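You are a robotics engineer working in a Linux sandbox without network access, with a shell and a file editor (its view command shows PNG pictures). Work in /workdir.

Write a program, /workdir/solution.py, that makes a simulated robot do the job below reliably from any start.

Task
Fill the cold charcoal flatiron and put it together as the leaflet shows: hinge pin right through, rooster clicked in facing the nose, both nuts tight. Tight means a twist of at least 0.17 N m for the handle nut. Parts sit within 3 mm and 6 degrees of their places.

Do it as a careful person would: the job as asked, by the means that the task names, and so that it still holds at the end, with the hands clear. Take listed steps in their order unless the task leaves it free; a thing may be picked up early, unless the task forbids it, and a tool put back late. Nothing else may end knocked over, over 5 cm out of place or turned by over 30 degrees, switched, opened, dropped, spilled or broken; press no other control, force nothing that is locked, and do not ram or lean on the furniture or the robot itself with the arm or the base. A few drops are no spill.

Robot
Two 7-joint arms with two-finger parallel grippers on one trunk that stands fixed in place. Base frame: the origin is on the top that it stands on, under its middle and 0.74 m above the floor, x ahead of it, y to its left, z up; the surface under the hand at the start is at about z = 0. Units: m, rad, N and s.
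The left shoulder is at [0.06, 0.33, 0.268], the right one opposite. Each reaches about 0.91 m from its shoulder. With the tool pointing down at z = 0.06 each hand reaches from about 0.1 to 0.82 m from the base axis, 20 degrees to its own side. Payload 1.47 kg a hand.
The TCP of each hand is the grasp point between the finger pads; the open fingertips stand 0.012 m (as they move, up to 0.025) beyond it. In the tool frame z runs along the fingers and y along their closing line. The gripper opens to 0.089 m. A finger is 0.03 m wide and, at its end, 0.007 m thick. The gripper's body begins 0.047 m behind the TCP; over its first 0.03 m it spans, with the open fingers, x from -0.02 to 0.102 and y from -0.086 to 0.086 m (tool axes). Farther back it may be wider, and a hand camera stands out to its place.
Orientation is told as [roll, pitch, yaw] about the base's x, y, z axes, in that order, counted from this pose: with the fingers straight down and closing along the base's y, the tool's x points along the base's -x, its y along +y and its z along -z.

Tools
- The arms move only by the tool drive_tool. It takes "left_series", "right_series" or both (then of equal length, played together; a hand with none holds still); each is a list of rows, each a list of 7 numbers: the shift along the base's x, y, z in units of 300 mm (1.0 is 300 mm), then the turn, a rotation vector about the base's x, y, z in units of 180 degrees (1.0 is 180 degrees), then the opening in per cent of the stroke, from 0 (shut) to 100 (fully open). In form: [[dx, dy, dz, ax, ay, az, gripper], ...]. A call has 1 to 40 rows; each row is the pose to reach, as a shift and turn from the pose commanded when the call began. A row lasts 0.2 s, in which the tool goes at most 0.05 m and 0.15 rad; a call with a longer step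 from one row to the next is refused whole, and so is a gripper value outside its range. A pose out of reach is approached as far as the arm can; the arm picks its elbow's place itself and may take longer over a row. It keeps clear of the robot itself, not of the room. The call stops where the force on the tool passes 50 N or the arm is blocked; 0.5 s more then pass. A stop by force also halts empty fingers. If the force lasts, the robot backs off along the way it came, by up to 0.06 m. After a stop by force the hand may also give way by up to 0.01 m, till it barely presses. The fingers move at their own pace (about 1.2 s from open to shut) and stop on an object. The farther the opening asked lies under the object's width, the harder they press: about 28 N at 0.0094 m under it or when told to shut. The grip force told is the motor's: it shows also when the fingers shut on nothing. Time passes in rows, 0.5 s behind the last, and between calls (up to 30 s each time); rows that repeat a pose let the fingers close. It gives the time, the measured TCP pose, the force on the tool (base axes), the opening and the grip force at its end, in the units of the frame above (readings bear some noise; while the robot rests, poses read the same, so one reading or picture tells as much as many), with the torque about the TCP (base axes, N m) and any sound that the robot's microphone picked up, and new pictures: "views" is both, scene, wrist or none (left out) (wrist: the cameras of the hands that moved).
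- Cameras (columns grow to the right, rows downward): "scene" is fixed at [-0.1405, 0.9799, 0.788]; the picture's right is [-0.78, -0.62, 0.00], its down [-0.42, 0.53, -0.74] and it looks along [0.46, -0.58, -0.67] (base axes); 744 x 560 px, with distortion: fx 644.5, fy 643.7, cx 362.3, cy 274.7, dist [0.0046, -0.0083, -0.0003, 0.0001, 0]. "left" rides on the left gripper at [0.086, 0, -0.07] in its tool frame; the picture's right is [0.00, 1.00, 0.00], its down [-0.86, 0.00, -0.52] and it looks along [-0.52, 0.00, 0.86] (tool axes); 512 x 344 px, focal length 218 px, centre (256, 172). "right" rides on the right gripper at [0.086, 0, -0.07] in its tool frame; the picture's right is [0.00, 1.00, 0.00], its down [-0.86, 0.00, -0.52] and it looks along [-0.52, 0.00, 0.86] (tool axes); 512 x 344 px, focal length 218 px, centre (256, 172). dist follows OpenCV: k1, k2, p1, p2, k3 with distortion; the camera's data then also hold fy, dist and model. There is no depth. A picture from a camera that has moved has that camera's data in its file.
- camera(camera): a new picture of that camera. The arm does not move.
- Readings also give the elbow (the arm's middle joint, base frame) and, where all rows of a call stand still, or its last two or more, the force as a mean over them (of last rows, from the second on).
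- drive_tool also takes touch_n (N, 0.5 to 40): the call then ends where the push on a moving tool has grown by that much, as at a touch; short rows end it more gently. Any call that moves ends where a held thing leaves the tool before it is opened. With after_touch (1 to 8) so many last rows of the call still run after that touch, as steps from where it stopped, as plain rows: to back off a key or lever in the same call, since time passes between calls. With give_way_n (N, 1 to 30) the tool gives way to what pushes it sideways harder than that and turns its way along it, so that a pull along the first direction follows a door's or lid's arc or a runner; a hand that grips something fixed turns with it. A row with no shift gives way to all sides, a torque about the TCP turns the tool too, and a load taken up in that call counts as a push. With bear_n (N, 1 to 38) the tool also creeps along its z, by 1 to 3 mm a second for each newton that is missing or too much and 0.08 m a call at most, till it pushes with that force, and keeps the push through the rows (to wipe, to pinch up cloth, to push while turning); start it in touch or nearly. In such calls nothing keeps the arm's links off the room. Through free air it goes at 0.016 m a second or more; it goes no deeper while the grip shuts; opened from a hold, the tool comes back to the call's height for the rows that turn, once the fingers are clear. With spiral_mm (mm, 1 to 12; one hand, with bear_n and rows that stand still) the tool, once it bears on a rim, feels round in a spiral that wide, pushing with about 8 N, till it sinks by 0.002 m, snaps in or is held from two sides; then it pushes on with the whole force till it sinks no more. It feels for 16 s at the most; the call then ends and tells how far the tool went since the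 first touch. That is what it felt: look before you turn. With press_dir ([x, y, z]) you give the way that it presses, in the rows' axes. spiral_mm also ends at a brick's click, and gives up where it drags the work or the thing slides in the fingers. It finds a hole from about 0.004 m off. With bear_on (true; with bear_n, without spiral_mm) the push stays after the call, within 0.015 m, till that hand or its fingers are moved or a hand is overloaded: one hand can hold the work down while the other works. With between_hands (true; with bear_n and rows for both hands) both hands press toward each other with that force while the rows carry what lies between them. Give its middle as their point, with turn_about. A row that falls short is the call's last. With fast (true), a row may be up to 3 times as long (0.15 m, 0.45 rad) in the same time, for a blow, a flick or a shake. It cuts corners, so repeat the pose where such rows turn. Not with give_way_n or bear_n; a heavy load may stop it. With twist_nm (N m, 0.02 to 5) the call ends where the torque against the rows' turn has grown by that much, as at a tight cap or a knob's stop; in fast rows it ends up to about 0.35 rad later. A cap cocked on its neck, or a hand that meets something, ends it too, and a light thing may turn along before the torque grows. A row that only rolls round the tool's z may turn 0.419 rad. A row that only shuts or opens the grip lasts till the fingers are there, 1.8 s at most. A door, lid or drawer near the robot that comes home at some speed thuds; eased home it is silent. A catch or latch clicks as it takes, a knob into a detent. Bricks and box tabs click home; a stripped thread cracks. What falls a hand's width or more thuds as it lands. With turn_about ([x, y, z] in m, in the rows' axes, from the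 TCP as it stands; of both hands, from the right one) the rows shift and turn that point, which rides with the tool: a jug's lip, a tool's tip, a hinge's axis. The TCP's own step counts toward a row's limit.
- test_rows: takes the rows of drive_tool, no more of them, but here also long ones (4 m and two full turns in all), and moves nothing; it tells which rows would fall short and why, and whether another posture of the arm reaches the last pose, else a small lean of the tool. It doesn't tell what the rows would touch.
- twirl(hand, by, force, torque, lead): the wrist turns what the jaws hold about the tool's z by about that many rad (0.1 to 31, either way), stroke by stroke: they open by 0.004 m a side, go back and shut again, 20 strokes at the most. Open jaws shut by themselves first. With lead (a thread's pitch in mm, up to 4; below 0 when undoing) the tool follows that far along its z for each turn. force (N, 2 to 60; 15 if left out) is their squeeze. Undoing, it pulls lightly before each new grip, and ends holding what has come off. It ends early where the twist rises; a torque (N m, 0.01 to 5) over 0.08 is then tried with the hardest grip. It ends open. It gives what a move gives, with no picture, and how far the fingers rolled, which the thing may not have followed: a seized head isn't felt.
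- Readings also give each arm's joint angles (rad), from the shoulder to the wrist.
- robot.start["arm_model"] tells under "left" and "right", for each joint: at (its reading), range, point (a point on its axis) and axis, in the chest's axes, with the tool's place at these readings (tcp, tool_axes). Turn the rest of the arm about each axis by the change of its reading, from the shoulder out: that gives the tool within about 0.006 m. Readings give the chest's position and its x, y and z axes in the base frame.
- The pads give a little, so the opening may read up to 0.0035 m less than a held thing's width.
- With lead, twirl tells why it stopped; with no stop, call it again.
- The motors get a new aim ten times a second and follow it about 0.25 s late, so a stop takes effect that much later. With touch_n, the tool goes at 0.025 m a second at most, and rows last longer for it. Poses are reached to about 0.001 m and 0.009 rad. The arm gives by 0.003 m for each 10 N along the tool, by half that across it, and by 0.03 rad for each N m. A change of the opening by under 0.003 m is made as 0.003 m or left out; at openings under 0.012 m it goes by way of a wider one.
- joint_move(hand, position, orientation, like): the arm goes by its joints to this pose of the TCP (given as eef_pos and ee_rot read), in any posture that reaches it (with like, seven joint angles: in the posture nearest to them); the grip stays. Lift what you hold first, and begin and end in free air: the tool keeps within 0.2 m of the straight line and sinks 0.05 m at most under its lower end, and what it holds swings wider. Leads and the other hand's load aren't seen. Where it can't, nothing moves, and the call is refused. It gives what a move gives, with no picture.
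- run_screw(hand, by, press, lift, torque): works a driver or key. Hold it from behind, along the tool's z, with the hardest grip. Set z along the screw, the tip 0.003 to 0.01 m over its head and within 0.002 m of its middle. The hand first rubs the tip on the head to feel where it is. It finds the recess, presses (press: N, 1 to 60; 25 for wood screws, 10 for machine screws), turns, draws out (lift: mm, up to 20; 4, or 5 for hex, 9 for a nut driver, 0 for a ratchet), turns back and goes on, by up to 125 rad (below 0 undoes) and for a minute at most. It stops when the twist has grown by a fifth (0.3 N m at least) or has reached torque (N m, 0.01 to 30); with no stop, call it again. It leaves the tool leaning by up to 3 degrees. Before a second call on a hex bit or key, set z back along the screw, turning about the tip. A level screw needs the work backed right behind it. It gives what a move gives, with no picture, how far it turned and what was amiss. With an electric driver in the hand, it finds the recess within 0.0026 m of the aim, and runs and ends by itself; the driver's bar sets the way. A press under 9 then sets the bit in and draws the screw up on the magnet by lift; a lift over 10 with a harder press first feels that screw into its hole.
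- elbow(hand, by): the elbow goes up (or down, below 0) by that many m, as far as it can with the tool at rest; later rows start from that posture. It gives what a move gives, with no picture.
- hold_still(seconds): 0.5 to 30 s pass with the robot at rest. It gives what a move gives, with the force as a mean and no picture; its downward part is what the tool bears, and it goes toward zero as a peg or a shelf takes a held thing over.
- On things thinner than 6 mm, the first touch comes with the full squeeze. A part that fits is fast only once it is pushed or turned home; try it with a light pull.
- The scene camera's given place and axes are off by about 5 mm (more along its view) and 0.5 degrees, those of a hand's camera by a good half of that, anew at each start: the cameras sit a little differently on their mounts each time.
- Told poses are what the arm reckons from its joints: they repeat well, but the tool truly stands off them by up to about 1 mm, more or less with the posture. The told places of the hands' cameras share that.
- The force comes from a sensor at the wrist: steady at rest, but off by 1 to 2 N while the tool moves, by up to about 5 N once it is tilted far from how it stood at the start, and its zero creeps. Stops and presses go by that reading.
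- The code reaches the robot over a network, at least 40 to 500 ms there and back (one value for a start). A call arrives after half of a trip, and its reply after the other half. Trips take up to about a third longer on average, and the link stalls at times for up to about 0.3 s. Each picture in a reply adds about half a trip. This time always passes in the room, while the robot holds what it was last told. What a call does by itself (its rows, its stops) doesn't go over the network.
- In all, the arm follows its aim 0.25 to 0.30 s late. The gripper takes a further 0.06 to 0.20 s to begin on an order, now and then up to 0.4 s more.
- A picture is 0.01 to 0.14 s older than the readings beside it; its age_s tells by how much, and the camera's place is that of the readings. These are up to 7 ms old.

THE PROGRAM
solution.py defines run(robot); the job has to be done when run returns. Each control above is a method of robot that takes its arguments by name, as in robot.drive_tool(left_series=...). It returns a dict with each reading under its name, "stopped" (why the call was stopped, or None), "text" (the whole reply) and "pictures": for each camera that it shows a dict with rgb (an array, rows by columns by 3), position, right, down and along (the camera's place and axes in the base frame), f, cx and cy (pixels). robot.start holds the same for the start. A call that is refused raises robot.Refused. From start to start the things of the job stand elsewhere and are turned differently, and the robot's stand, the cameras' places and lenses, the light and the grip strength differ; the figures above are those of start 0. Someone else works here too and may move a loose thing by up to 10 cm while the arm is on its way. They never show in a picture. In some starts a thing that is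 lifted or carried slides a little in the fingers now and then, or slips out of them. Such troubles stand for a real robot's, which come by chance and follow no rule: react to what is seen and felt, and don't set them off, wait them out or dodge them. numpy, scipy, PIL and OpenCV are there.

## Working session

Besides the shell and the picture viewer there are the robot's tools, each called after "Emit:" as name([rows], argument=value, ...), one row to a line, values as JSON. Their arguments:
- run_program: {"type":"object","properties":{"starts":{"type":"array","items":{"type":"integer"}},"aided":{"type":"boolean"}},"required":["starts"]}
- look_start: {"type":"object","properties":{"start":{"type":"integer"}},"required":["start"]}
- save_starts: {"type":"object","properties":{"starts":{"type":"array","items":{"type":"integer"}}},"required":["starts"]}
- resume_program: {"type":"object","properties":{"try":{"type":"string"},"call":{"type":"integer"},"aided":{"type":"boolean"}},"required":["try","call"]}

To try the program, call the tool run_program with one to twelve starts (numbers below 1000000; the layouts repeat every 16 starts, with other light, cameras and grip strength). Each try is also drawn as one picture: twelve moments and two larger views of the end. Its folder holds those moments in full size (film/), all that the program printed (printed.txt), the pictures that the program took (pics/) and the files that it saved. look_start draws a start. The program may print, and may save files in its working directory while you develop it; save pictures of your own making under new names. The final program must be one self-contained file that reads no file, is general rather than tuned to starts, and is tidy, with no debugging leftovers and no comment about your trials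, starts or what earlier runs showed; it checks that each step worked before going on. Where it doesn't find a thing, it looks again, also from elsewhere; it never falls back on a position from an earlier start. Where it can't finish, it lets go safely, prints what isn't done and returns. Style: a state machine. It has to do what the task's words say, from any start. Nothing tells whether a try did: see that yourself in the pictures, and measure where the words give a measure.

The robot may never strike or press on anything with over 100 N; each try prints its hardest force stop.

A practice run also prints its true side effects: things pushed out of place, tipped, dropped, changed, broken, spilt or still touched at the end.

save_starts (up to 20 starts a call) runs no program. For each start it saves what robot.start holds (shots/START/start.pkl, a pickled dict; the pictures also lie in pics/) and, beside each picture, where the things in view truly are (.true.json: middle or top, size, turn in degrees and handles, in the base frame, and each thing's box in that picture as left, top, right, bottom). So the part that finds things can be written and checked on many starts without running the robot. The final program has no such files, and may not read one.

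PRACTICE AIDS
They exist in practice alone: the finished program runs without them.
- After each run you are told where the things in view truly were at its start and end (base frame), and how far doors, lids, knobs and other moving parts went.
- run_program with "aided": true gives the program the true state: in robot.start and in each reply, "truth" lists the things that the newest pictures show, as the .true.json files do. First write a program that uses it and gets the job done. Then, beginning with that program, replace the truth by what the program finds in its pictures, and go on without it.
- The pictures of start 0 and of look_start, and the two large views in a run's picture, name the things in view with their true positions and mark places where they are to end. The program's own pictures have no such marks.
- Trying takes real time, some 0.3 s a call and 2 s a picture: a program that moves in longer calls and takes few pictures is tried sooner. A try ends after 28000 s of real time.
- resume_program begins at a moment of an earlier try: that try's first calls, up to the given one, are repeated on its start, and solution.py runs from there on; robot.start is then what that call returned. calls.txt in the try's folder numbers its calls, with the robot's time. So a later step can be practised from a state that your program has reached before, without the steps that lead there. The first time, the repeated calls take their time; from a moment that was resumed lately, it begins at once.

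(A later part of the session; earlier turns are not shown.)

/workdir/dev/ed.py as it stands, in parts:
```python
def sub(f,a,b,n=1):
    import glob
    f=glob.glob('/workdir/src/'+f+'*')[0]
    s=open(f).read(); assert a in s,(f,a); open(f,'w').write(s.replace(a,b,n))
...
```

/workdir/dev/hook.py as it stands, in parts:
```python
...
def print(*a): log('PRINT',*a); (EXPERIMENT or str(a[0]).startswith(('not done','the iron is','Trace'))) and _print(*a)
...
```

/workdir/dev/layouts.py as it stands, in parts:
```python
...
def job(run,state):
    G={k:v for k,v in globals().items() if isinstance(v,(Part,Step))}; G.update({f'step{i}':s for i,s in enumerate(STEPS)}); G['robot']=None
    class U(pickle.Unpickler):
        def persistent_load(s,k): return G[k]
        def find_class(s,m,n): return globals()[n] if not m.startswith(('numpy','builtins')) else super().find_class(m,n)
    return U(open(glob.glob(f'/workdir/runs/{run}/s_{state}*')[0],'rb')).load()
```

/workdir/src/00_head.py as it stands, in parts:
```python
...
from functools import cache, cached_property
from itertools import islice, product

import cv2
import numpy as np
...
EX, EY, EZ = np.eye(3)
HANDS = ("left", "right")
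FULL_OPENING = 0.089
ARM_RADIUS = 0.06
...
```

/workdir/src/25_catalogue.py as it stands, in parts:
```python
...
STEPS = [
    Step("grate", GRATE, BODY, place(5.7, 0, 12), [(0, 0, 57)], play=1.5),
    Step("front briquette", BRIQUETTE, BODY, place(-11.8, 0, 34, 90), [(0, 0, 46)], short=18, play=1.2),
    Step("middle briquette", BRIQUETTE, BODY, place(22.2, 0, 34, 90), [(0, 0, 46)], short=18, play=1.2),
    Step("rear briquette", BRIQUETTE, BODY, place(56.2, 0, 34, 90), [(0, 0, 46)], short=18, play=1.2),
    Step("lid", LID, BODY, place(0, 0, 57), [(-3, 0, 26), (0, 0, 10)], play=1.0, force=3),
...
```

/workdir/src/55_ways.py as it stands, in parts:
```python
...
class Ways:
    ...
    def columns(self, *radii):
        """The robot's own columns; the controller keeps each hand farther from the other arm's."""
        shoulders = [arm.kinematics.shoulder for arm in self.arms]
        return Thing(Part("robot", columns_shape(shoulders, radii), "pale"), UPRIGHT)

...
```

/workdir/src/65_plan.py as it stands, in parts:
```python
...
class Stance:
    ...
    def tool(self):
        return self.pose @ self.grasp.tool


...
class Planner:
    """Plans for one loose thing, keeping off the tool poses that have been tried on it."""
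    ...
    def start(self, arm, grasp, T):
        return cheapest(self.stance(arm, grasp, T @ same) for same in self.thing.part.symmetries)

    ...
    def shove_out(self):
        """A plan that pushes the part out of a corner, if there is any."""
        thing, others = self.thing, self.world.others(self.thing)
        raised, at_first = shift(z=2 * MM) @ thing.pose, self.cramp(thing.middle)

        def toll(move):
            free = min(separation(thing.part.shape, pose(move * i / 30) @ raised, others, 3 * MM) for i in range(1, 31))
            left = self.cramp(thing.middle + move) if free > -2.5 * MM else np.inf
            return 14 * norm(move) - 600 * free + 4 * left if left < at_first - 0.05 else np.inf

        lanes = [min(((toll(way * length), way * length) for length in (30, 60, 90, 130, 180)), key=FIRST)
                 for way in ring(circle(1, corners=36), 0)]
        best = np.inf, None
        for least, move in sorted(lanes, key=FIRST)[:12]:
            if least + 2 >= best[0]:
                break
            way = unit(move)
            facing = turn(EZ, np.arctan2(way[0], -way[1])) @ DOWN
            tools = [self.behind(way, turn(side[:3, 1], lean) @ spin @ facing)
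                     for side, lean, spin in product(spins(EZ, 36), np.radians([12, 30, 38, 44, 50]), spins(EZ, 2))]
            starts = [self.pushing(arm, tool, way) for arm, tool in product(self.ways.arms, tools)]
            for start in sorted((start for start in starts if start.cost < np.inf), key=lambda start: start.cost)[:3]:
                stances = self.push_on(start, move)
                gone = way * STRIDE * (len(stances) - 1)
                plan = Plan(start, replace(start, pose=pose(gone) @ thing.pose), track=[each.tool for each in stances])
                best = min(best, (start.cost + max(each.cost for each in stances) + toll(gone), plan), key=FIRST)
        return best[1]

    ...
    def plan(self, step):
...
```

```bash
cd /workdir && grep -n "lambda [a-z]*: [a-z]*\[0\]" src/*.py; grep -n "sliding" -r src dev /tmp/*.py | head -20; cat dev/hook.py; cat dev/t_plan.py; cat dev/layouts.py; cat dev/mk.sh; cat dev/ed.py
```

```text
src/35_find.py:63:    return max(results, key=lambda result: result[0])
src/55_ways.py:177:        for _, goal in sorted(options[1:], key=lambda option: option[0])[:3]:
src/60_lookout.py:189:            score, seen = max(((evidence(each, views, others), each.pose) for each in fits), key=lambda each: each[0])
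src/65_plan.py:116:        return [spot for _, spot in sorted(spots, key=lambda spot: spot[0])]
src/65_plan.py:127:        return min(plans, key=lambda plan: plan[0])[1]
dev/t_plan.py:7:            if not p.sliding: break
dev/t_plan.py:16:            s+=f" {p.start.arm.hand[0].upper()}{p.start.cost:.0f}{'>' if p.step else 'D' if p.sliding else '~'}{p.end.cost:.0f}"+(f'@{lean:.0f}' if not p.step else ''); s+=str(((p.end.pose-th.pose)[:2,3]*1000).round())*p.sliding; th.pose=w.seat(p.step) if p.step else p.end.pose
dev/hook.py:59:_wrap(Planner,'plan',lambda s,b,p,st:p.start.arm and log('  plan',p.start.arm.hand,p.step and p.step.name,'DRAG'*p.sliding,f"{p.start.cost:.1f}+{p.end.cost:.1f} open {p.start.opening*1000:.0f},{p.end.opening*1000:.0f} lean {np.degrees(np.arccos(min(1,-(p.start.pose@p.start.grasp.tool)[2,2]))):.0f} cpu {_tm.process_time()-b:.0f}",'' if p.step else p.end.pose[:3,3]*1000),lambda s,st:_tm.process_time())


# ---------------- dev hook ----------------
import pickle as _pk, time as _tm, traceback as _tb
np.set_printoptions(precision=1,suppress=True,linewidth=200)
cv2.setNumThreads(1)
_S=dict(n=0,calls=0,truth=[],t=0,job=None); _LOG=[]
_NAMES={'grate':'fire grate','briquette':'charcoal briquette','lid':'flatiron lid','hinge pin':'hinge pin','heat shield':'heat shield','handle':'wooden handle','rooster':'rooster latch','nut':'handle nut','body':'flatiron body','board':'charcoal flatiron work board'}
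def log(*a):
    with open('log.txt','a') as f: f.write(f"{_S['calls']} {_S['t']:.0f}s "+' '.join(str(x) for x in a)+'\n')
_print=print
def print(*a): log('PRINT',*a); (EXPERIMENT or str(a[0]).startswith(('not done','the iron is','Trace'))) and _print(*a)
def _tr(th):
    c=[t for t in _S['truth'] if t['name']==_NAMES.get(th.part.name)]
    if not c: return ''
    t=min(c,key=lambda t:norm(t['centre']-th.middle)); return f"TRUE d={(th.middle-t['centre'])*1000} yaw {heading(th.pose)/DEG:.0f}/{t['yaw']:.0f} tilt {np.degrees(np.arccos(min(1,th.pose[2,2]))):.0f}/{t['tilt']}"
def _g(A,B,F=None):
    g=gap(A,B); R=np.eye(3) if F is None else F[:3,:3]; return f"{g[:3]@R*1000}{g[3:]@R/DEG}"
class _Rob:
    def __init__(s,r): s.r=r; s.start=r.start; s.Refused=r.Refused
    def __getattr__(s,k):
        def f(**kw):
            try: r=getattr(s.r,k)(**kw)
            except s.r.Refused as e: log('REFUSED',k,e); raise
            _S['calls']+=1
            if _S['calls']>MAXCALLS: raise RuntimeError('watchdog')
            _S['t']=r.get('time',_S['t'])
            if k=='camera': _S['truth']=r.get('truth',[])
            ex=[l for l in r['text'].split('\n') if l.startswith(('heard','stopped','fingers rolled')) or 'out of reach' in l]
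            if ex and k!='test_rows':
                h=kw.get('hand') or ('left' if 'left_series' in kw else 'right')
                log('   ',k,'; '.join(ex).replace("the force on the tool changed by as much as was asked; the commanded pose now lies on the row's line, as far along as the tool got",'touch').replace('out of reach, approached as far as the arm can','OOR')[:150],'F',r.get(h+'_force'),'z',r.get(h+'_eef_pos',[0]*3)[2],'w',r.get(h+'_grip_width'),*([r.get(h+'_joint angles')] if 'reach' in r['text'] else []))
            if k=='test_rows' and 'short' in r['text']: log('    rows short',r['text'][-160:].replace('\n',' '))
            return r
        return f
def _wrap(C,name,after=None,before=None):
    o=getattr(C,name)
    def f(s,*a,**k):
        b=before and before(s,*a,**k)
        try: r=o(s,*a,**k)
        except Trouble as e:
            if not hasattr(e,'logged') and _S.get('last')!=(_S['calls'],str(e)): e.logged=1; _S['last']=(_S['calls'],str(e)); log('TROUBLE',name,e,_ev())
            raise
        after and after(s,b,r,*a,**k); return r
    f.__name__=name; setattr(C,name,f)
def _snap(s,b,v):
    _S['n']+=1; w=_S['job'].world
    _pk.dump(dict(pic=dict(rgb=cv2.imencode('.png',v.rgb)[1],f=v.focal,cx=v.centre[0]+.5,cy=v.centre[1]+.5),tool=s.tool,width=s.width,hand=s.hand,mount=s.mount,truth=_S['truth'],q=s.posture,things=[(t.part.name,t.pose,t in w.iron,t is s.load) for t in w.things]),open(f"w_{_S['n']:03d}.pkl",'wb'))
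_wrap(Arm,'look',_snap)
_EV=[]; _oe=match
def match(*a): e=_oe(*a); _EV.append(round(float(e),2)); return e
def _ev(n=2): return _EV[-n:]
_wrap(Lookout,'see_load',lambda s,b,r,arm,v:log(f"  v{_S['n']} load",_ev(3),_g(b,arm.hold),'w',arm.width,_tr(arm.load)),lambda s,arm,v:arm.hold)
_wrap(Lookout,'see_guide',lambda s,b,r,g,v:log(f"  v{_S['n']} guide",_ev(),_g(b,g.pose,b),_tr(g)),lambda s,g,v:g.pose)
_wrap(Lookout,'in_place',lambda s,b,r,t,v:log(f"  v{_S['n']} in_place",r,_EV[b[1]:],_g(b[0],t.pose),_tr(t)),lambda s,t,v:(t.pose,len(_EV)))
_wrap(Lookout,'inspect',lambda s,b,r,t:log(f"  v{_S['n']} inspect",t.part.name,r,max(_EV[b:]),t.middle*1000,_tr(t)),lambda s,t:len(_EV))
_wrap(Lookout,'see_fitted',lambda s,b,r,t,st,h:log(f"  v{_S['n']} FITTED",st.name,r,_EV[b+2:b+5],len(_EV)-b>5 and max(_EV[b+5:]),_g(s.world.seat(st),t.pose,s.world.iron[0].pose),_tr(t)),lambda s,*a:len(_EV))
_wrap(Lookout,'survey',lambda s,b,r:log('  survey',[(t.part.name[:5],*(t.middle[:2]*1000).round().astype(int).tolist()) for t in s.world.things[1:]],[_g(CAMERA_MOUNT,a.mount) for a in s.ways.arms]))
_wrap(Planner,'plan',lambda s,b,p,st:p.start.arm and log('  plan',p.start.arm.hand,p.step and p.step.name,'DRAG'*p.sliding,f"{p.start.cost:.1f}+{p.end.cost:.1f} open {p.start.opening*1000:.0f},{p.end.opening*1000:.0f} lean {np.degrees(np.arccos(min(1,-(p.start.pose@p.start.grasp.tool)[2,2]))):.0f} cpu {_tm.process_time()-b:.0f}",'' if p.step else p.end.pose[:3,3]*1000),lambda s,st:_tm.process_time())
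_wrap(Ways,'travel'); _wrap(Job,'line_up',lambda *a:_S.update(lu=_S['calls']))
_wrap(Arm,'twirl',lambda s,b,r,by:log('    tw',s.posture.round(2).tolist(),(s.tool[:3,3]*1000)))
_wrap(Arm,'grip',lambda s,b,r,o:o or log('   shut to',s.width))
_wrap(Job,'feel_in',lambda s,b,r,arm,st,gate,end,c:log('  IN' if r else '  NOTIN',st.name,gate,'calls',_S['calls']-_S['lu'],_g(s.world.seat(st),arm.load.pose,s.world.iron[0].pose),'F',arm.force),lambda s,*a:_S['calls'])
_G={k:v for k,v in globals().items() if isinstance(v,(Part,Step))}; _G.update({f'step{i}':s for i,s in enumerate(STEPS)})
class _P(_pk.Pickler):
    def persistent_id(s,o): return 'robot' if isinstance(o,_Rob) else next((k for k,v in _G.items() if v is o),None) if isinstance(o,(Part,Step)) else None
class _U(_pk.Unpickler):
    def persistent_load(s,k): return _G[k]
    def find_class(s,m,n): return globals()[n] if m==__name__ else super().find_class(m,n)
def _state(s,n):
    log(n.upper(),s.steps[0].name if s.steps else '',f'cpu {_tm.process_time():.0f}')
    import sys,types
    m=sys.modules.setdefault(__name__,types.ModuleType(__name__)); m.__dict__.update({k:v for k,v in globals().items() if isinstance(v,type)})
    with open(f"s_{_S['calls']}_{n}.pkl",'wb') as f: _P(f).dump(s)
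for _n in 'survey clear find choose pick lift lay_down insert push_home click tighten release recover finish shove centre'.split():
    if hasattr(Job,_n): _wrap(Job,_n,None,lambda s,_n=_n:_state(s,_n))
RESUME=EXPERIMENT=None; MAXCALLS=1600
def run(robot):
    _G['robot']=_Rob(robot)
    j=_S['job']=Job(_G['robot']); j.steps=j.steps[:NSTEPS]
    try:
        if RESUME:
            j.__dict__.update(_U(open(RESUME,'rb')).load().__dict__); _,c,n=RESUME.split('/')[-1][:-4].split('_',2); _S['calls']=int(c)
            j.steps=j.steps if NSTEPS>11 else [x for x in j.steps if STEPS.index(x)<NSTEPS]
            def first(): del j.survey; return getattr(j,n)
            j.survey=first
        EXPERIMENT(j) if EXPERIMENT else j.run()
    except Exception: log(_tb.format_exc()); _print(_tb.format_exc()[-300:])
exec(open('/workdir/dev/layouts.py').read()); __name__='__main__'
def one(k):
    w,y=layout(k); out=[f'{k}:']; t0=time.time()
    for th in [t for t in w.things if t.part.holds and y.from_shoulder(t.middle)<CORNER]:
        for i in range(4):
            p=Planner(w,y,th).plan(next(s for s in STEPS if s.part is th.part))
            if not p.sliding: break
            out.append(f'[{th.part.name} {p.start.cost:.0f}D{p.end.cost:.0f}{((p.end.pose-th.pose)[:2,3]*1000).round()}]'); th.pose=p.end.pose
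    for st in STEPS:
        if not w.loose(st.part): out.append(st.name[:5]+' ?'); th=Thing(st.part,w.seat(st)); w.things.append(th); w.iron.append(th); continue
        th=w.loose(st.part)[0]; s=st.part.name.split()[-1][:4]
        for i in range(5):
            p=Planner(w,y,th).plan(st)
            if p.cost==np.inf: s+=f' FAIL{th.middle.round(3)}'; break
            lean=np.degrees(np.arccos(min(1,-(p.start.pose@p.start.grasp.tool)[2,2])))
            s+=f" {p.start.arm.hand[0].upper()}{p.start.cost:.0f}{'>' if p.step else 'D' if p.sliding else '~'}{p.end.cost:.0f}"+(f'@{lean:.0f}' if not p.step else ''); s+=str(((p.end.pose-th.pose)[:2,3]*1000).round())*p.sliding; th.pose=w.seat(p.step) if p.step else p.end.pose
            if p.step and p.step.name==st.name: break
        th.pose=w.seat(st); w.iron.append(th); out+=[s+',']*(len(s)>10+5*(st.part is ROOSTER) or 'R' in s)
    return ' '.join(out)+f' {time.time()-t0:.0f}s'
import multiprocessing as mp
for o in mp.Pool(2).imap(one,[int(i) for i in sys.argv[1:]] or range(16)): print(o,flush=True)
__name__='x'; exec(open('/workdir/dev/w.py').read())
import json
def truths(k):
    T=[]
    src=[t for f in glob.glob(f'/workdir/shots/{k}/pics/*.true.json') for t in (lambda j:j if isinstance(j,list) else j['things'])(json.load(open(f)))]
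    for d in SETS:
        if d.endswith(f'start{k}'): src+=loadrun(d)[1]
    for t in src:
        if t['name'] in KIND and not any(u['name']==t['name'] and norm(np.subtract(u['centre'],t['centre']))<.01 for u in T): T.append(t)
    return T
def layout(k):
    T=truths(k)
    class R: start=pickle.load(open(f'/workdir/shots/{k}/start.pkl','rb')); Refused=KeyError
    w=World(); y=Ways(R,w); w.unseen=0
    g=lambda p:[t for t in T if KIND[t['name']] is p]
    c=np.array(g(BOARD)[0]['centre']) if g(BOARD) else np.array(g(PIN)[0]['centre'])+(-.08,.155,0) if g(PIN) else np.array(g(BODY)[0]['centre'])+(.05,0,0)
    w.board=Thing(BOARD,place(*c[:2]*1000,0,-90)); body=Thing(BODY,place(c[0]*1000-50,c[1]*1000,9,-90)); w.iron=[body]
    l=g(LEAFLET); w.things+=[w.board,body,Thing(LEAFLET,place(*np.array(l[0]['centre'][:2])*1000,0,l[0]['yaw']) if l else w.board.pose@shift(y=.275))]
    for t in T:
        p=KIND[t['name']]
        if p in(BOARD,BODY,LEAFLET): continue
        P=pose(t['centre'])@turn(EZ,(t['yaw']+(-90 if p is BRIQUETTE else 90 if p is PIN else 0))*DEG)@p.rests[0]@pose(-p.shape.middle)
        w.things.append(Thing(p,P if p is PIN else settled(p.shape,P,w.board)))
    return w,y
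def why(w,y,arm,tool,width,th):
    P=arm.kinematics.postures(tool); sh=gripper_shape(round(width/MM)); c=arm.kinematics.strain(P); i=np.argsort(c)[:1]
    return f"{arm.hand} r={norm((tool[:3,3]-arm.kinematics.shoulder)[:2]):.3f} z={tool[2,3]:.3f} {P[i]} c={c[i]} armroom={y.arm_room(arm,P[i])*1000 if len(P) else ''} berth={separation(sh,tool,[y.berths[arm]])*1000:.0f} "+str([(t.part.name,round(float(separation(sh,tool,[t]))*1000,1)) for t in w.others(th) if separation(sh,tool,[t])<.004])+f' low {lowest(sh,tool)*1000:.1f}'
def topview(w,c,r=.09,extra=()):
    im=np.full((360,360,3),255,np.uint8)
    for t in [*w.things,*extra]:
        for s in t.part.shape.solids:
            p=((apply(t.pose,s)[:,:2]-c[:2])/r*180*(1,-1)+180).astype(np.int32); cv2.polylines(im,[cv2.convexHull(p)],True,(200,0,0) if t.part is ROOSTER else (0,0,200) if t.part is BOARD else (0,0,0))
    return im
def job(run,state):
    G={k:v for k,v in globals().items() if isinstance(v,(Part,Step))}; G.update({f'step{i}':s for i,s in enumerate(STEPS)}); G['robot']=None
    class U(pickle.Unpickler):
        def persistent_load(s,k): return G[k]
        def find_class(s,m,n): return globals()[n] if not m.startswith(('numpy','builtins')) else super().find_class(m,n)
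    return U(open(glob.glob(f'/workdir/runs/{run}/s_{state}*')[0],'rb')).load()
#!/bin/bash
# mk.sh [nsteps] [RUN/s_CALL_state] [experiment.py]: dev build with logging hook
cd /workdir; cat src/*.py dev/hook.py > solution.py; echo "NSTEPS=${1:-13}" >> solution.py
[ -n "$2" ] && { ls runs/$2.pkl; echo "RESUME='/workdir/runs/$2.pkl'" >> solution.py; }
[ -n "$3" ] && cat $3 >> solution.py
python -c "import solution" && echo built
def sub(f,a,b,n=1):
    import glob
    f=glob.glob('/workdir/src/'+f+'*')[0]
    s=open(f).read(); assert a in s,(f,a); open(f,'w').write(s.replace(a,b,n))
def cut(f,a,z,b):
    """replace from a up to (not including) z"""
    import glob
    f=glob.glob('/workdir/src/'+f+'*')[0]
    s=open(f).read(); i=s.index(a); j=s.index(z,i+1) if z else len(s); open(f,'w').write(s[:i]+b+s[j:])
```

```bash
cd /workdir && cat src/50_arm.py src/55_ways.py src/60_lookout.py
```

```text
# --------------------------------------------------------------------------
# One arm
# --------------------------------------------------------------------------

class Arm:
    """The calls that move one arm, and what they read back."""

    def __init__(self, robot, hand):
        self.robot, self.hand = robot, hand
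        self.kinematics = Kinematics(robot.start, hand)
        self.mount = CAMERA_MOUNT
        self.load = self.hold = None    # the thing in the fingers, and its pose in the tool's frame
        self.haven = None               # the last pose in free air before close work
        self.note(robot.start)
        self.aim, self.opening = self.tool, self.width

    def note(self, reply):
        def value(name):
            return np.array(reply[f"{self.hand}_{name}"], float)
        self.reply = reply
        self.tool = pose(value("eef_pos"), Rotation.from_euler("xyz", value("ee_rot")).as_matrix()) @ DOWN
        self.posture, self.width = value("joint angles"), float(value("grip_width"))
        self.force = value("force")
        if self.load:
            self.load.pose = self.tool @ self.hold

    def mind_load(self):
        if self.load and self.reply["stopped"]:
            self.note(self.robot.hold_still(seconds=1.0))
        if self.load and self.width < 1.2 * MM:
            name, self.load = self.load.part.name, None
            raise Trouble(f"the {name} has left the fingers")

    def look(self):
        self.note(self.robot.hold_still(seconds=0.5))
        self.mind_load()
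        return View(self.robot.camera(camera=self.hand)["pictures"][self.hand], self)

    def series(self, poses):
        """Rows that lead through the poses, counted from the pose last commanded."""
        percent, rows, last = float(np.clip(100 * self.opening / FULL_OPENING, 0, 100)), [], np.zeros(3)
        for T in poses:
            moved_by, turned_by = np.split(gap(self.aim, T), 2)
            last = min((turned_by + 2 * np.pi * n * unit(turned_by) for n in (0, -1)), key=lambda r: norm(r - last))
            rows.append([*(moved_by / 0.3).tolist(), *(last / np.pi).tolist(), percent])
        return {f"{self.hand}_series": rows}

    def can_follow(self, poses):
        some = [poses[i] for i in np.unique(np.linspace(0, len(poses) - 1, 30).astype(int))]
        try:
            return "short" not in self.robot.test_rows(**self.series(some))["text"]
        except self.robot.Refused:
            return False

    def follow(self, poses, **options):
        """Go through the poses, a row each; tells whether the way was free."""
        for first in range(0, len(poses), 40):
            rows = poses[first:first + 40]
            self.note(self.robot.drive_tool(**self.series(rows), **options))
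            stopped, short = self.reply["stopped"], "out of reach" in self.reply["text"]
            self.aim = nearest_on([self.aim] + rows, self.tool) if stopped or short else rows[-1]
            self.mind_load()
            if stopped or short and apart(self.tool, rows[-1]) > 4 * MM:
                return False
        return True

    def arrived(self, free):
        """On a way through free air, falling short is harmless, but being stopped is not."""
        if not free and self.reply["stopped"]:
            raise Trouble("the arm was stopped on its way")
        return free

    def line(self, goal, speed=0.1, **options):
        return self.follow(between(self.aim, goal, speed), **options)

    def lines(self, *goals):
        marks = [self.aim, *goals]
        return self.follow([T for a, b in zip(marks, marks[1:]) if apart(a, b) > MM for T in between(a, b, 0.14)])

    def slide(self, vector, speed, **options):
        return self.line(pose(vector) @ self.aim, speed, **options)

    def steer(self, goal, speed, **options):
        """Like line, allowing for how far the tool stands off its aim."""
        return self.line(nudge(self.aim, gap(self.tool, goal)), speed, **options)

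    def withdraw(self, goal):
        """Draw the hand back; where the arm is folded up too far for that, it stretches a little first."""
        for _ in range(3):
            if self.line(goal, 0.04) or self.reply["stopped"]:
                break
            outward = 0.012 * unit(self.tool[:3, 3] * (1, 1, 0) - self.kinematics.shoulder * (1, 1, -0.3))
            self.slide(outward, 0.015, touch_n=6)
            goal = pose(2 * outward) @ goal
        self.haven = None

    def grip(self, opening):
        self.opening = opening
        self.follow([self.aim])

    def swing(self, posture, goal):
        """Go by the joints to a pose, in the given posture."""
        angles = Rotation.from_matrix((goal @ DOWN)[:3, :3]).as_euler("xyz")
        self.note(self.robot.joint_move(hand=self.hand, position=goal[:3, 3].tolist(),
                                        orientation=angles.tolist(), like=posture.tolist()))
        stopped = self.reply["stopped"]
        self.aim = self.tool if stopped else goal
        self.mind_load()
        return not stopped

    def twirl(self, by):
        """Turn a nut down its thread; tells whether it has got tight."""
        self.note(self.robot.twirl(hand=self.hand, by=by, force=20, torque=NUT_TORQUE, lead=THREAD_PITCH))
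        self.aim = self.tool
        return "torque asked" in str(self.reply["stopped"])


def between(start, goal, speed):
    """Poses a row apart on the straight way to the goal."""
    step = gap(start, goal)
    stride = speed * 0.2
    count = int(max(norm(step[:3]) / stride, norm(step[3:]) / min(0.14, 8 * stride))) + 1
    return [nudge(start, step * (i + 1) / count) for i in range(count)]


def nearest_on(poses, tool):
    """Where on a way the tool has stopped; the tool's own pose if that is off the way."""
    fine = [T for a, b in zip(poses, poses[1:]) for T in (nudge(a, gap(a, b) * i / 10) for i in range(11))]
    nearest = min(fine, key=lambda T: apart(T, tool))
    return nearest if apart(nearest, tool) < 3 * MM else tool


def apart(A, B, lever=0.05):
    """How far two poses differ, with turns counted at the end of a lever."""
    step = gap(A, B)
    return norm(step[:3]) + lever * norm(step[3:])


# --------------------------------------------------------------------------
# Postures and ways that keep clear of everything
# --------------------------------------------------------------------------

DETOURS = ((0, 0), (0.07, 0), (0, 0.1), (-0.07, 0), (0.14, 0))     # ahead, and away from the shoulder
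JAWS_BERTH = 0.077      # the controller keeps the jaws this far from the axis of their own arm's column


class Ways:
    """Moves the arms among the known things."""

    def __init__(self, robot, world):
        self.robot, self.world = robot, world
        self.arms = [Arm(robot, hand) for hand in HANDS]
        self.trunk = self.columns(46, 46)
        self.berths = dict(zip(self.arms, (self.columns(58, 132), self.columns(132, 58))))
        world.things.append(self.trunk)

    def columns(self, *radii):
        """The robot's own columns; the controller keeps each hand farther from the other arm's."""
        shoulders = [arm.kinematics.shoulder for arm in self.arms]
        return Thing(Part("robot", columns_shape(shoulders, radii), "pale"), UPRIGHT)

    def other(self, arm):
        return self.arms[arm is self.arms[0]]

    def handiest(self, point):
        return sorted(self.arms, key=lambda arm: abs(norm((point - arm.kinematics.shoulder)[:2]) - 0.3))

    def from_shoulder(self, point):
        return min(norm((point - arm.kinematics.shoulder)[:2]) for arm in self.arms)

    def room(self, arm, tool, opening, without=None):
        """The free space round the gripper."""
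        shape = gripper_shape(round(opening / MM))
        jaws = apply(tool, shape.skin[(shape.skin[:, 2] > -0.076) & (shape.skin[:, 0] < 0.03)])
        berth = min(separation(shape, tool, [self.berths[arm]]),
                    np.hypot(*(jaws - arm.kinematics.shoulder).T[:2]).min() - JAWS_BERTH)
        return min(separation(shape, tool, self.world.others(without)), lowest(shape, tool) - self.world.unseen,
                   berth + 15 * MM if berth > 4 * MM else -MM)

    def arm_room(self, arm, postures):
        """The free space round the elbow, forearm and wrist in each posture."""
        balls = arm.kinematics.balls(postures)
        points = balls.reshape(-1, 3)
        free = np.minimum(points[:, 2], np.hypot(*(points - self.other(arm).kinematics.shoulder).T[:2]) - 0.12)
        for thing in self.world.others(self.trunk):
            if thing.part.shape.high[2] > 0.06:
                free = np.minimum(free, thing.part.shape.distance(apply(inverse(thing.pose), points)))
        if self.world.board:
            along, across = apply(inverse(self.world.board.pose), points).T[:2]
            free = np.minimum.reduce([free, BENCH[0] - abs(along), BENCH[1] - across])
        return free.reshape(balls.shape[:2]).min(1) - ARM_RADIUS

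    def posture(self, arm, tool, near=None):
        """The easiest clear posture for a pose and its cost, or None and infinity."""
        postures = arm.kinematics.postures(tool)
        costs = arm.kinematics.strain(postures)
        if near is not None:
            costs = costs + 0.5 * ((postures - near) ** 2).sum(1)
        best = np.argsort(costs)[:12]
        if len(best):
            best = best[self.arm_room(arm, postures[best]) > 5 * MM]
        return (postures[best[0]], costs[best[0]]) if len(best) else (None, np.inf)

    def effort(self, arm, tool, opening, without=None):
        """The strain of taking a pose; infinite if the arm cannot or the gripper has no room."""
        return self.posture(arm, tool)[1] if self.room(arm, tool, opening, without) > 0.5 * MM else np.inf

    def clearance(self, arm, postures):
        """The least free space round the arm, its gripper and its load in these postures."""
        least = self.arm_room(arm, postures).min() + 10 * MM
        for tool in arm.kinematics.links(postures)[:, 7]:
            least = min(least, self.room(arm, tool, arm.width, arm.load))
            if arm.load:
                shape, T = arm.load.part.shape, tool @ arm.hold
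                least = min(least, separation(shape, T, self.world.others(arm.load)), lowest(shape, T))
        return least

    def route(self, arm, goal, posture, heights, detour):
        """Stations (posture, pose) of the lowest clear way, if any: up, out, across, back and down."""
        ends = [(arm.posture, arm.aim), (posture, goal)]
        needed = min(18 * MM, self.clearance(arm, np.array([arm.posture, posture])) - 2 * MM)

        def station(end, height, ahead=0, outward=0):
            radial = unit((end[1][:3, 3] - arm.kinematics.shoulder) * (1, 1, 0))
            T = pose(ahead * EX + outward * radial + max(0, height - end[1][2, 3]) * EZ) @ end[1]
            return end if apart(T, end[1]) < 10 * MM else (self.posture(arm, T, end[0])[0], T)

        def clear(a, b):
            return a is b or needed <= self.clearance(arm, np.linspace(a, b, 4 + int(abs(b - a).max() * 10)))

        for height in heights:
            stations = [station(ends[0], height), station(ends[0], height, *detour),
                        station(ends[1], height, *detour), station(ends[1], height)]
            if all(q is not None for q, _ in stations) and all(
                    clear(a[0], b[0]) for a, b in zip(stations, stations[1:])):
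                return stations + ends[1:]
        return None

    def make_room(self, arm, postures):
        """Send the other arm aside if these postures come near it."""
        other = self.other(arm)
        theirs = np.r_[other.kinematics.balls(other.posture)[0], [other.tool[:3, 3], other.kinematics.shoulder]]
        mine = np.r_[arm.kinematics.balls(postures).reshape(-1, 3), arm.kinematics.links(postures)[:, 7, :3, 3]]
        if cKDTree(theirs).query(mine)[0].min() < 0.30:
            self.park(other)

    def park(self, arm):
        """Turn an arm outward, as far as the bench allows."""
        shoulder, board = arm.kinematics.shoulder, self.world.board
        for angle in np.radians([75, 55, 35, 15, 0]) * np.sign(shoulder[1]):
            goal = pose(shoulder * (1, 1, 0)) @ turn(EZ, angle) @ shift(0.34, 0, 0.31) @ turn(EZ, np.pi) @ DOWN
            posture, _ = self.posture(arm, goal)
            if board and posture is not None and abs((inverse(board.pose) @ goal)[0, 3]) < BENCH[0] - 0.15:
                break
        if apart(arm.tool, goal) > 20 * MM:
            self.go(arm, goal, posture)

    def travel(self, arm, goal, then=None):
        """Bring the tool to a pose in free air, in a posture that suits the pose it takes then."""
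        posture, _ = self.posture(arm, goal, None if then is None else self.posture(arm, then)[0])
        if posture is None or self.room(arm, goal, arm.width, arm.load) < -MM:
            raise Trouble("a pose is out of reach")
        self.make_room(arm, np.linspace(arm.posture, posture, 10))
        self.go(arm, goal, posture)
        arm.haven = goal

    def go(self, arm, goal, posture):
        arm.haven = None
        for move, detour in product([self.carry, self.swing] if arm.load else [self.swing, self.carry], DETOURS):
            if move(arm, goal, posture, detour):
                return
        raise Trouble("no clear way for the arm")

    def carry(self, arm, goal, posture, detour):
        """Go by rows, low down, which is gentle on a load; tells whether the arm got there."""
        stations = self.route(arm, goal, posture, np.arange(0.06, 0.4, 0.04), detour)
        if not stations:
            return False
        (_, up), (first, out), (last, back), (_, over), _ = stations
        shares = (1 - np.cos(np.linspace(0, np.pi, 4 + int(abs(last - first).max() * 12)))) / 2
        marks = [arm.aim, up, out, *arm.kinematics.links(first + shares[1:-1, None] * (last - first))[:, 7],
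                 back, over, goal]
        rows = [T for a, b in zip(marks, marks[1:]) for T in between(a, b, 0.12)]
        return arm.can_follow(rows) and arm.arrived(arm.follow(rows))

    def swing(self, arm, goal, posture, detour):
        """Go by the joints; as the tool may sink on the way, that begins and ends over everything."""
        hanging = arm.tool[2, 3] - lowest(arm.load.part.shape, arm.load.pose) if arm.load else 0
        least = self.world.top(arm.load) + 0.055 + max(0.025, hanging)
        stations = self.route(arm, goal, posture, min(least, 0.32) + np.arange(5) * 0.04, detour)
        if not stations:
            return False
        (_, up), (_, out), (last, back), (_, over), _ = stations
        try:
            return arm.arrived(arm.lines(up, out) and arm.swing(last, back) and arm.lines(over, goal))
        except self.robot.Refused:
            return False

    def hover(self, arm, target, height, yaws, thing=None):
        """Hold the camera about a height over the target, in the handiest way that shows the thing."""
        options = [(2 * AWKWARD, None)]
        obstacles = [other for other in self.world.things if thing and other.part is not thing.part]
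        for extra, lean, yaw in product((0, 0.04, 0.09, 0.14), np.radians([0, 15, 30, -15]), yaws):
            goal = (pose(target) @ turn(EZ, yaw) @ turn(EY, -lean)
                    @ shift(0.086 - 0.36 * (height + extra), 0, height + extra - 0.07) @ DOWN)
            cost, least = 2 * abs(lean) + 12 * extra, min(cost for cost, _ in options)
            if thing and cost < least:
                cost += 4 - 4 * in_sight((goal @ arm.mount)[:3, 3], thing.inner, obstacles).mean()
            if cost < least:
                posture, strain = self.posture(arm, goal)
                if strain < AWKWARD and all(self.room(arm, goal, w) > 15 * MM for w in (0, 0.045, FULL_OPENING)):
                    options.append((cost + strain + 0.1 * abs(posture - arm.posture).max(), goal))
        for _, goal in sorted(options[1:], key=lambda option: option[0])[:3]:
            try:
                self.travel(arm, goal)
                return True
            except Trouble:
                continue
        return False


# --------------------------------------------------------------------------
# Looking about
# --------------------------------------------------------------------------

CLOSE = 0.16    # the camera's height over a thing that it looks at closely
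YAWS = np.arange(12) * np.pi / 6


def likeliest(sightings, count):
    return [thing for _, thing in sorted(sightings, key=lambda sighting: -sighting[0])[:count]]


class Lookout:
    """Looks with the hand cameras and keeps the world up to date."""

    def __init__(self, world, ways):
        self.world, self.ways = world, ways
        self.misses = 0

    def views_of(self, target, height, count=2, yaws=YAWS, thing=None):
        """Pictures of a place from different sides."""
        views = []
        for arm in self.ways.handiest(target):
            while len(views) < count and self.ways.hover(arm, target, height, yaws, thing):
                if arm.opening < FULL_OPENING - 3 * MM:
                    arm.grip(FULL_OPENING)
                views.append(arm.look())
                yaws = heading(arm.tool @ DOWN) + YAWS[2:-1]
            if views:
                break
        return views

    def close_views(self, thing):
        """Two close pictures of a thing; after each miss they are taken from other sides."""
        yaws = np.roll(YAWS, 4 * self.misses)[:4] if self.misses else YAWS
        views = self.views_of(thing.middle, CLOSE, 2, yaws, thing) or self.views_of(thing.middle, CLOSE, thing=thing)
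        if not views:
            raise Trouble(f"no camera gets near the {thing.part.name}")
        return views

    def sweep(self, height, yaws):
        """Pictures of the whole board and the bench round it."""
        views = []
        for along, across in product((-0.36, -0.12, 0.12, 0.36), (-0.15, 0.12)):
            target = apply(self.world.board.pose, (along, across, 0))
            views += self.views_of(target, height, 1, yaws) or self.views_of(target, height, 1)
        return views

    def sightings(self, part, views, rests, round_about=None, deck=None):
        """What may be the part, near a place or on the whole bench, with the evidence for it."""
        board = self.world.board
        corners = apply(board.pose, [(x, y, 0) for x in (-0.52, 0.5) for y in (-0.3, 0.36)])[:, :2]
        if deck:
            corners = apply(self.world.iron[0].pose, BODY.shape.corners)[:, :2]
        elif round_about is not None:
            corners = round_about[:2] + np.array([[-0.19], [0.19]])
        found = search(part, views, self.world.things, deck or board, corners.min(0), corners.max(0), rests)
        return [(score, thing) for score, thing in found if score > 0.6 * SURE]

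    def find_workplace(self):
        """Find the board, the iron's body on it and the leaflet behind it, from high up."""
        world = self.world
        views = [arm.look() for arm in self.ways.arms]
        for x in (0.36, 0.46, 0.26):
            for y in (0.45, 0.15, -0.15):
                views += self.views_of(np.array([x, y, 0]), 0.39, 1)
            for score, board in search(BOARD, views, world.things, None, (0.1, -0.5), (0.7, 0.6), [UPRIGHT])[:1]:
                board.pose = flat(board.pose, 0) @ turn(EZ, np.pi * (board.pose[0, 1] < 0))
                middle = board.pose[:2, 3]
                bodies = search(BODY, views, world.things, board, middle - 0.25, middle + 0.25, [UPRIGHT])
                if bodies and min(score, bodies[0][0]) > 0.85 * SURE:
                    body = Thing(BODY, flat(bodies[0][1].pose, BOARD_TOP))
                    leaflet = Thing(LEAFLET, board.pose @ shift(y=0.275))
                    leaflet = fit(leaflet, views, world.things, leeway((35, 15, 0.1), (0.1, 0.1, 4)), leaflet.pose)
                    world.board, world.iron, world.unseen = board, [body], 0.12
                    world.things += [board, body, leaflet]
                    return views
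        raise Trouble("the board with the iron is not to be seen")

    def survey(self):
        """Find the workplace, calibrate both cameras on it and note where the parts lie."""
        world = self.world
        views = [] if world.board else self.find_workplace()
        views += self.sweep(0.33, YAWS[::6])
        body = world.iron[0]
        for arm in self.ways.handiest(body.middle)[::-1]:
            for i, yaw in enumerate(YAWS[::2]):
                if self.ways.hover(arm, body.middle + 0.04 * EX, (0.22, 0.175)[i % 2], (yaw, yaw + 0.3)):
                    views.append(arm.look())
            calibrate(arm, [view for view in views if view.arm is arm], [world.board, body])
        world.things.append(Thing(PIN, world.board.pose @ place(*CRADLE, 26, 90)))
        for part in (LID, GRATE, HANDLE, SHIELD, NUT, ROOSTER, BRIQUETTE):
            world.things += likeliest(self.sightings(part, views, part.rests[:1]), sum(s.part is part for s in STEPS))
        world.unseen = 0

    def in_place(self, thing, views):
        """Whether the thing is where it is thought to be, as far as the pictures can tell."""
        others = self.world.others(thing)
        if max(view.share(thing, others) for view in views) < 0.25:
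            return True
        score, seen = refit(thing, views, others, [leeway((1.2, 1.2, 0.2), (0.2, 0.2, 1)),
                                                   leeway((10, 10, 0.2), (0.2, 0.2, 2))])
        if score < 0.7 * SURE or apart(seen, thing.pose) > 5 * MM:
            return False
        thing.pose = seen
        return True

    def inspect(self, thing):
        """Look closely at where a thing is thought to lie, and forget it if it is not there."""
        views = self.close_views(thing)
        score, seen = fit_lying(thing, views, self.world.others(thing), self.world.floor(thing))
        thing.pose = seen.pose
        if score > (0.55 if thing.part.tint == "brass" else 0.85) * SURE and self.in_place(thing, views):
            return True
        self.world.things.remove(thing)
        return False

    def candidates(self, part, last):
        """Where a loose part was last seen, then near there, then anywhere on the bench or the iron."""
        world = self.world
        for thing in sorted(world.loose(part), key=lambda thing: thing is not last):
            spot = thing.middle * (1, 1, 0)
            yield thing
            views = self.views_of(spot, 0.29, 3 if world.beside_iron(spot) < 0.1 else 2)
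            decks = world.decks() if world.beside_iron(spot) < 0.05 else []
            yield from likeliest(sum((self.sightings(part, views, part.rests, spot, d) for d in [None, *decks]), []), 2)
        self.misses += 1
        views = self.sweep((0.24, 0.3)[self.misses % 2], np.roll(YAWS, 3 * self.misses)[::6])
        views += self.views_of(world.iron[0].middle, 0.24, 3)
        yield from likeliest(sum((self.sightings(part, views, part.rests, None, d) for d in [None, *world.decks()]), []), 3)

    def locate(self, part, last):
        for thing in self.candidates(part, last):
            self.world.things = self.world.others(thing) + [thing]
            if self.inspect(thing):
                return thing
        raise Trouble(f"no loose {part.name} is to be seen")

    def see_load(self, arm, view):
        """Measure how the load sits in the fingers; it may have swung or slid down between the pads."""
        load, others = arm.load, self.world.others(arm.load)
        aside, rock, swing, spin = BEAK_SLIP if load.part is ROOSTER and arm.width > 0.03 else load.part.slip
        skin = apply(arm.hold, load.part.shape.skin)
        distances = gripper_shape(round(arm.width / MM)).distance(skin)
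        pads = arm.tool @ pose(skin[distances < distances.min() + MM].mean(0) * (1, 0, 1))
        spreads = [leeway((1.2, 0.5, 0.1), (rock, swing / 4, spin)), leeway((1.2, 0.5, 0.3), (rock, swing, spin)),
                   leeway((aside, 0.5, 4.5), (rock, swing, spin))]
        score, seen = refit(load, [view], others, spreads, pads)
        for drop in (0.012, 0.022) if score < 1.2 * SURE else ():
            other_score, lower = refit(Thing(load.part, shift(z=-drop) @ load.pose), [view], others, spreads[2:], pads)
            if other_score > score + 0.12:
                score, seen = other_score, lower
        if score < 0.7 * SURE:
            raise Trouble(f"the {load.part.name} does not sit in the fingers as it should")
        load.pose, arm.hold = seen, inverse(arm.tool) @ seen

    def see_guide(self, guide, views):
        """Measure where the iron or the board stands; a single picture counts for less."""
        spread = leeway((1, 1, 0.01), (0.01, 0.01, 0.35))
        score, seen = refit(guide, views, self.world.others(guide), [0.12 * len(views) ** 3 * spread, 4 * spread])
        if score < 0.7 * SURE:
            self.world.shifted = True
            raise Trouble(f"the {guide.part.name} is not where it was")
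        self.world.move(guide, seen)

    def find_again(self):
        """Find the board and the iron anew after one of them has been shifted."""
        world = self.world
        guide = [thing for thing in world.iron if thing.part in (BODY, LID)][-1]
        views, others = self.sweep(0.33, YAWS[::6]), world.others(*world.iron, world.board)
        world.board.pose = fit(world.board, views, others, leeway((20, 20, 0.01), (0.01, 0.01, 2))).pose
        deck, middle = Thing(BOARD, shift(z=guide.pose[2, 3] - BOARD_TOP) @ world.board.pose), guide.middle[:2]
        for _, seen in search(guide.part, views, others, deck, middle - 0.12, middle + 0.12, [UPRIGHT])[:1]:
            world.move(guide, flat(seen.pose, 0) @ inverse(flat(guide.pose, 0)) @ guide.pose)
        self.see_guide(guide, self.views_of(guide.middle, 0.24) or views[:2])
        world.shifted = False

    def see_fitted(self, thing, step, felt_home):
        """Look for a part in its seat, or on the way there unless it was felt to go home."""
        views, others = self.close_views(Thing(thing.part, self.world.seat(step))), self.world.others(thing)
        self.see_guide(self.world.guide(step), views)
        spreads = [leeway((1, 1, 0.2), (0.2, 0.2, 1.5)), leeway((5, 5, 0.3), (0.3, 0.3, 6)), leeway(5, 8)]
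        score, seen = refit(Thing(thing.part, self.world.seat(step)), views, others, spreads)
        if not (felt_home and score > SURE):
            fits = [fit(Thing(thing.part, self.world.seat(step, step.back(left))), views, others, spread)
                    for left in np.arange(0, step.depth(step.gates[0]), 6 * MM) for spread in (leeway(2, 2), spreads[2])]
            score, seen = max(((evidence(each, views, others), each.pose) for each in fits), key=lambda each: each[0])
            if score < (0.6 if felt_home else 1) * SURE:
                return False
        thing.pose = seen
        return True
```

```bash
cd /workdir && python - <<'E'
exec(open('dev/ed.py').read())
sub('00',"from itertools import islice, product\n","from itertools import islice, product\nfrom operator import itemgetter\n")
sub('00','HANDS = ("left", "right")\n','FIRST = itemgetter(0)\nHANDS = ("left", "right")\n')
sub('35',"key=lambda result: result[0]","key=FIRST")
sub('55',"key=lambda option: option[0]","key=FIRST")
sub('60',"key=lambda each: each[0]","key=FIRST")
sub('65',"key=lambda spot: spot[0]","key=FIRST")
sub('65',"key=lambda plan: plan[0]","key=FIRST")
E
sed -i 's/p\.sliding/bool(p.track)/g' dev/hook.py dev/t_plan.py
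cat /tmp/x_clear.py
cat > /tmp/t_sh.py <<'E'
exec(open('/workdir/dev/layouts.py').read())
for r,s in [('037_start54','84_drag'),('037_start38','72_drag'),('035_start38','80_drag'),('034_start22','96_drag')]:
    j=job(r,s); w,y=j.world,j.ways; y.berths=dict(zip(y.arms,(y.columns(58,132),y.columns(132,58))))
    th=j.thing; tried=[]
    print(r,th.part.name,(th.middle*1000).round())
    for i in range(4):
        t0=time.time(); p=Planner(w,y,th,tried).plan(next(s for s in STEPS if s.part is th.part))
        if p.start.arm is None: print('  none',time.time()-t0); break
        lean=np.degrees(np.arccos(min(1,-p.start.tool[2,2])))
        print('  ',p.start.arm.hand,p.step and p.step.name,'track' if p.track else '',round(p.start.cost,1),round(p.end.cost,1),'lean',round(lean),((p.end.pose-th.pose)[:2,3]*1000).round(),round(time.time()-t0),'s')
        if not p.track: break
        tried.append(p.start.tool); th.pose=p.end.pose
E
python /tmp/t_sh.py
```

```text
def EXPERIMENT(j):
    y=j.ways; y.berths=dict(zip(y.arms,(y.columns(58,132),y.columns(132,58))))
    del j.survey; j.tried=[]; j.cornered=[j.thing]; j.plan=None
    Job.survey=lambda s:s.clear; Job.find=lambda s:None
    j.run()
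037_start54 rooster [161. 289.  17.]
   left None track 4.3 4.3 lean 50 [  -0. -180.] 26 s
   right None  0.2 0.3 lean 3 [129. -16.] 9 s
037_start38 rooster [161. 289.  16.]
   left None track 4.0 4.0 lean 44 [ -31. -177.] 26 s
   right None  0.2 0.3 lean 3 [163. -12.] 9 s
035_start38 rooster [160. 290.  17.]
   left None track 4.0 4.0 lean 44 [ -31. -177.] 28 s
   right None  0.2 0.3 lean 2 [163. -12.] 10 s
034_start22 rooster [161. 289.  16.]
   left None track 4.0 4.0 lean 44 [ -31. -177.] 28 s
   right None  0.2 0.3 lean 3 [163. -12.] 10 s
```

```bash
cd /workdir && dev/mk.sh 13 037_start54/s_84_drag /tmp/x_clear.py
```

```text
runs/037_start54/s_84_drag.pkl
built
```

Emit:
resume_program(try="037_start54", call=84, aided=true)

```text
start 54: the program ran to its end; ended at 450 s after 97 calls; force stops 0; side effects: none; picture: runs/050_start54/film.png
truly, at the start (base frame, m): fire grate middle [0.21, 0.502, 0.027], turned 42.0 degrees; charcoal briquette middle [0.381, 0.629, 0.021], turned 57.0 degrees; charcoal briquette middle [0.252, 0.655, 0.021], turned -105.0 degrees; charcoal briquette middle [0.415, 0.482, 0.021], turned -35.0 degrees; flatiron lid middle [0.218, -0.026, 0.061], turned -102.0 degrees; hinge pin middle [0.372, 0.145, 0.026], turned -90.0 degrees; heat shield middle [0.409, 0.268, 0.015], turned 85.0 degrees; wooden handle middle [0.541, 0.008, 0.011], turned -163.0 degrees; rooster latch middle [0.161, 0.289, 0.017], turned 50.0 degrees; handle nut middle [0.415, 0.067, 0.016], turned -108.0 degrees; handle nut middle [0.402, 0.012, 0.016], turned -80.0 degrees; charcoal flatiron leaflet middle [0.577, 0.382, 0.133], turned -90.0 degrees; charcoal flatiron work board middle [0.292, 0.3, 0.017], turned -90.0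 degrees; flatiron body middle [0.242, 0.299, 0.05], turned -90.0 degrees
truly, at the end (base frame, m): fire grate middle [0.21, 0.502, 0.027], turned 42.0 degrees; charcoal briquette middle [0.381, 0.629, 0.021], turned 57.0 degrees; charcoal briquette middle [0.252, 0.655, 0.021], turned -105.0 degrees; charcoal briquette middle [0.415, 0.482, 0.021], turned -35.0 degrees; flatiron lid middle [0.218, -0.026, 0.061], turned -102.0 degrees; hinge pin middle [0.372, 0.145, 0.026], turned -90.0 degrees; heat shield middle [0.409, 0.268, 0.015], turned 85.0 degrees; wooden handle middle [0.541, 0.008, 0.011], turned -163.0 degrees; rooster latch middle [0.153, 0.272, 0.013], turned 59.0 degrees; handle nut middle [0.415, 0.067, 0.016], turned -108.0 degrees; handle nut middle [0.402, 0.012, 0.016], turned -80.0 degrees; flatiron body middle [0.242, 0.299, 0.05], turned -90.0 degrees; charcoal flatiron work board middle [0.292, 0.3, 0.017], turned -90.0 degrees; charcoal flatiron leaflet middle [0.577, 0.382, 0.133], turned -90.0 degrees
```

```bash
cd /workdir && dev/L 050_start54 0 999 | cut -c1-260; ls runs/050_start54; tail -n 14 runs/050_start54/calls.txt | cut -c1-200
```

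```text
84 plan left None DRAG 4.3+4.3 open 6,6 lean 50 [152.8 115 18 ]
94 v2 in_place True [0.48, 0.48] [ 0 0 -0.][0 0 0.] TRUE d=[-0.2 0 -0.1] yaw 50/50 tilt 97/98
94 v2 inspect rooster True 0.48 [160.8 289 16.9] TRUE d=[-0.2 0 -0.1] yaw 50/50 tilt 97/98
94 plan left None DRAG 4.4+4.4 open 6,6 lean 50 [152.9 115 18.1]
94 SHOVE grate 
95 shut to 0.0
100 v3 in_place True [0.44, 0.44] [-0.1 0 0 ][ 0 0 0.2] TRUE d=[-0.3 0 -0.1] yaw 50/50 tilt 97/98
103 touch F [-0.3, 0.1, 0.0] z 0.0371 w 0.0
113 drive_tool left hand OOR: row 3 (row 3: the arm would meet the robot's body; short by 0.009 m and 0.0 rad) F [-0.3, 0.2, 0.1] z 0.1975 w 0.0888 [0.639, -1.468, -0.075
116 drive_tool left hand OOR: row 4 (row 4: the arm would meet the robot's body; short by 0.007 m and 0.0 rad) F [0.0, 0.2, -0.2] z 0.1968 w 0.0888 [0.7, -1.473, -0.094, 
119 drive_tool left hand OOR: row 6 (row 6: the arm would meet the robot's body; short by 0.007 m and 0.0 rad) F [-0.2, -0.3, -0.2] z 0.1966 w 0.0888 [0.572, -1.475, -0.0
123 v5 inspect rooster False 0.15 [158.5 267.6 16.7] TRUE d=[ 1.5 -12.4 0.7] yaw 41/52 tilt 99/97
141 v10 in_place True [0.47, 0.47] [0 0 0.][0 0 0.] TRUE d=[-0.4 -0.2 0.5] yaw 51/52 tilt 96/97
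141 v10 inspect rooster True 0.47 [156.6 279.8 16.5] TRUE d=[-0.4 -0.2 0.5] yaw 51/52 tilt 96/97
141 plan left None DRAG 2.6+2.6 open 3,3 lean 44 [148.7 105.7 17.5]
141 SHOVE grate 
142 shut to 0.0
147 v11 in_place True [0.46, 0.45] [-0.2 -0.3 0 ][ 0 0 0.2] TRUE d=[-0.6 -0.5 0.5] yaw 51/52 tilt 96/97
150 touch F [-0.1, -0.5, 0.3] z 0.0379 w 0.0
162 v13 inspect rooster False 0.13 [156 259.8 15.7] TRUE d=[ 3 -12.2 2.7] yaw 49/59 tilt 98/90
181 v18 in_place True [0.46, 0.47] [0 0 -0.][ 0 0 -0.] TRUE d=[ 0.3 -0.7 -0.4] yaw 59/59 tilt 89/90
181 v18 inspect rooster True 0.47 [153.3 271.3 12.6] TRUE d=[ 0.3 -0.7 -0.4] yaw 59/59 tilt 89/90
calls.txt
film
film.png
log.txt
pics
printed.txt
s_104_clear.pkl
s_141_shove.pkl
s_151_clear.pkl
s_84_clear.pkl
s_94_shove.pkl
solution.py
w_001.pkl
w_002.pkl
w_003.pkl
w_004.pkl
w_005.pkl
w_006.pkl
w_007.pkl
w_008.pkl
w_009.pkl
w_010.pkl
w_011.pkl
w_012.pkl
w_013.pkl
w_014.pkl
w_015.pkl
w_016.pkl
w_017.pkl
w_018.pkl
168 424.9 s hold_still
169 425.2 s camera
170 427.5 s joint_move
171 428.8 s hold_still
172 429.2 s camera
173 435.8 s joint_move
174 437.3 s drive_tool
175 438.6 s hold_still
176 439.0 s camera
177 441.9 s drive_tool
178 445.8 s joint_move
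179 447.9 s drive_tool
180 449.2 s hold_still
181 449.5 s camera
```

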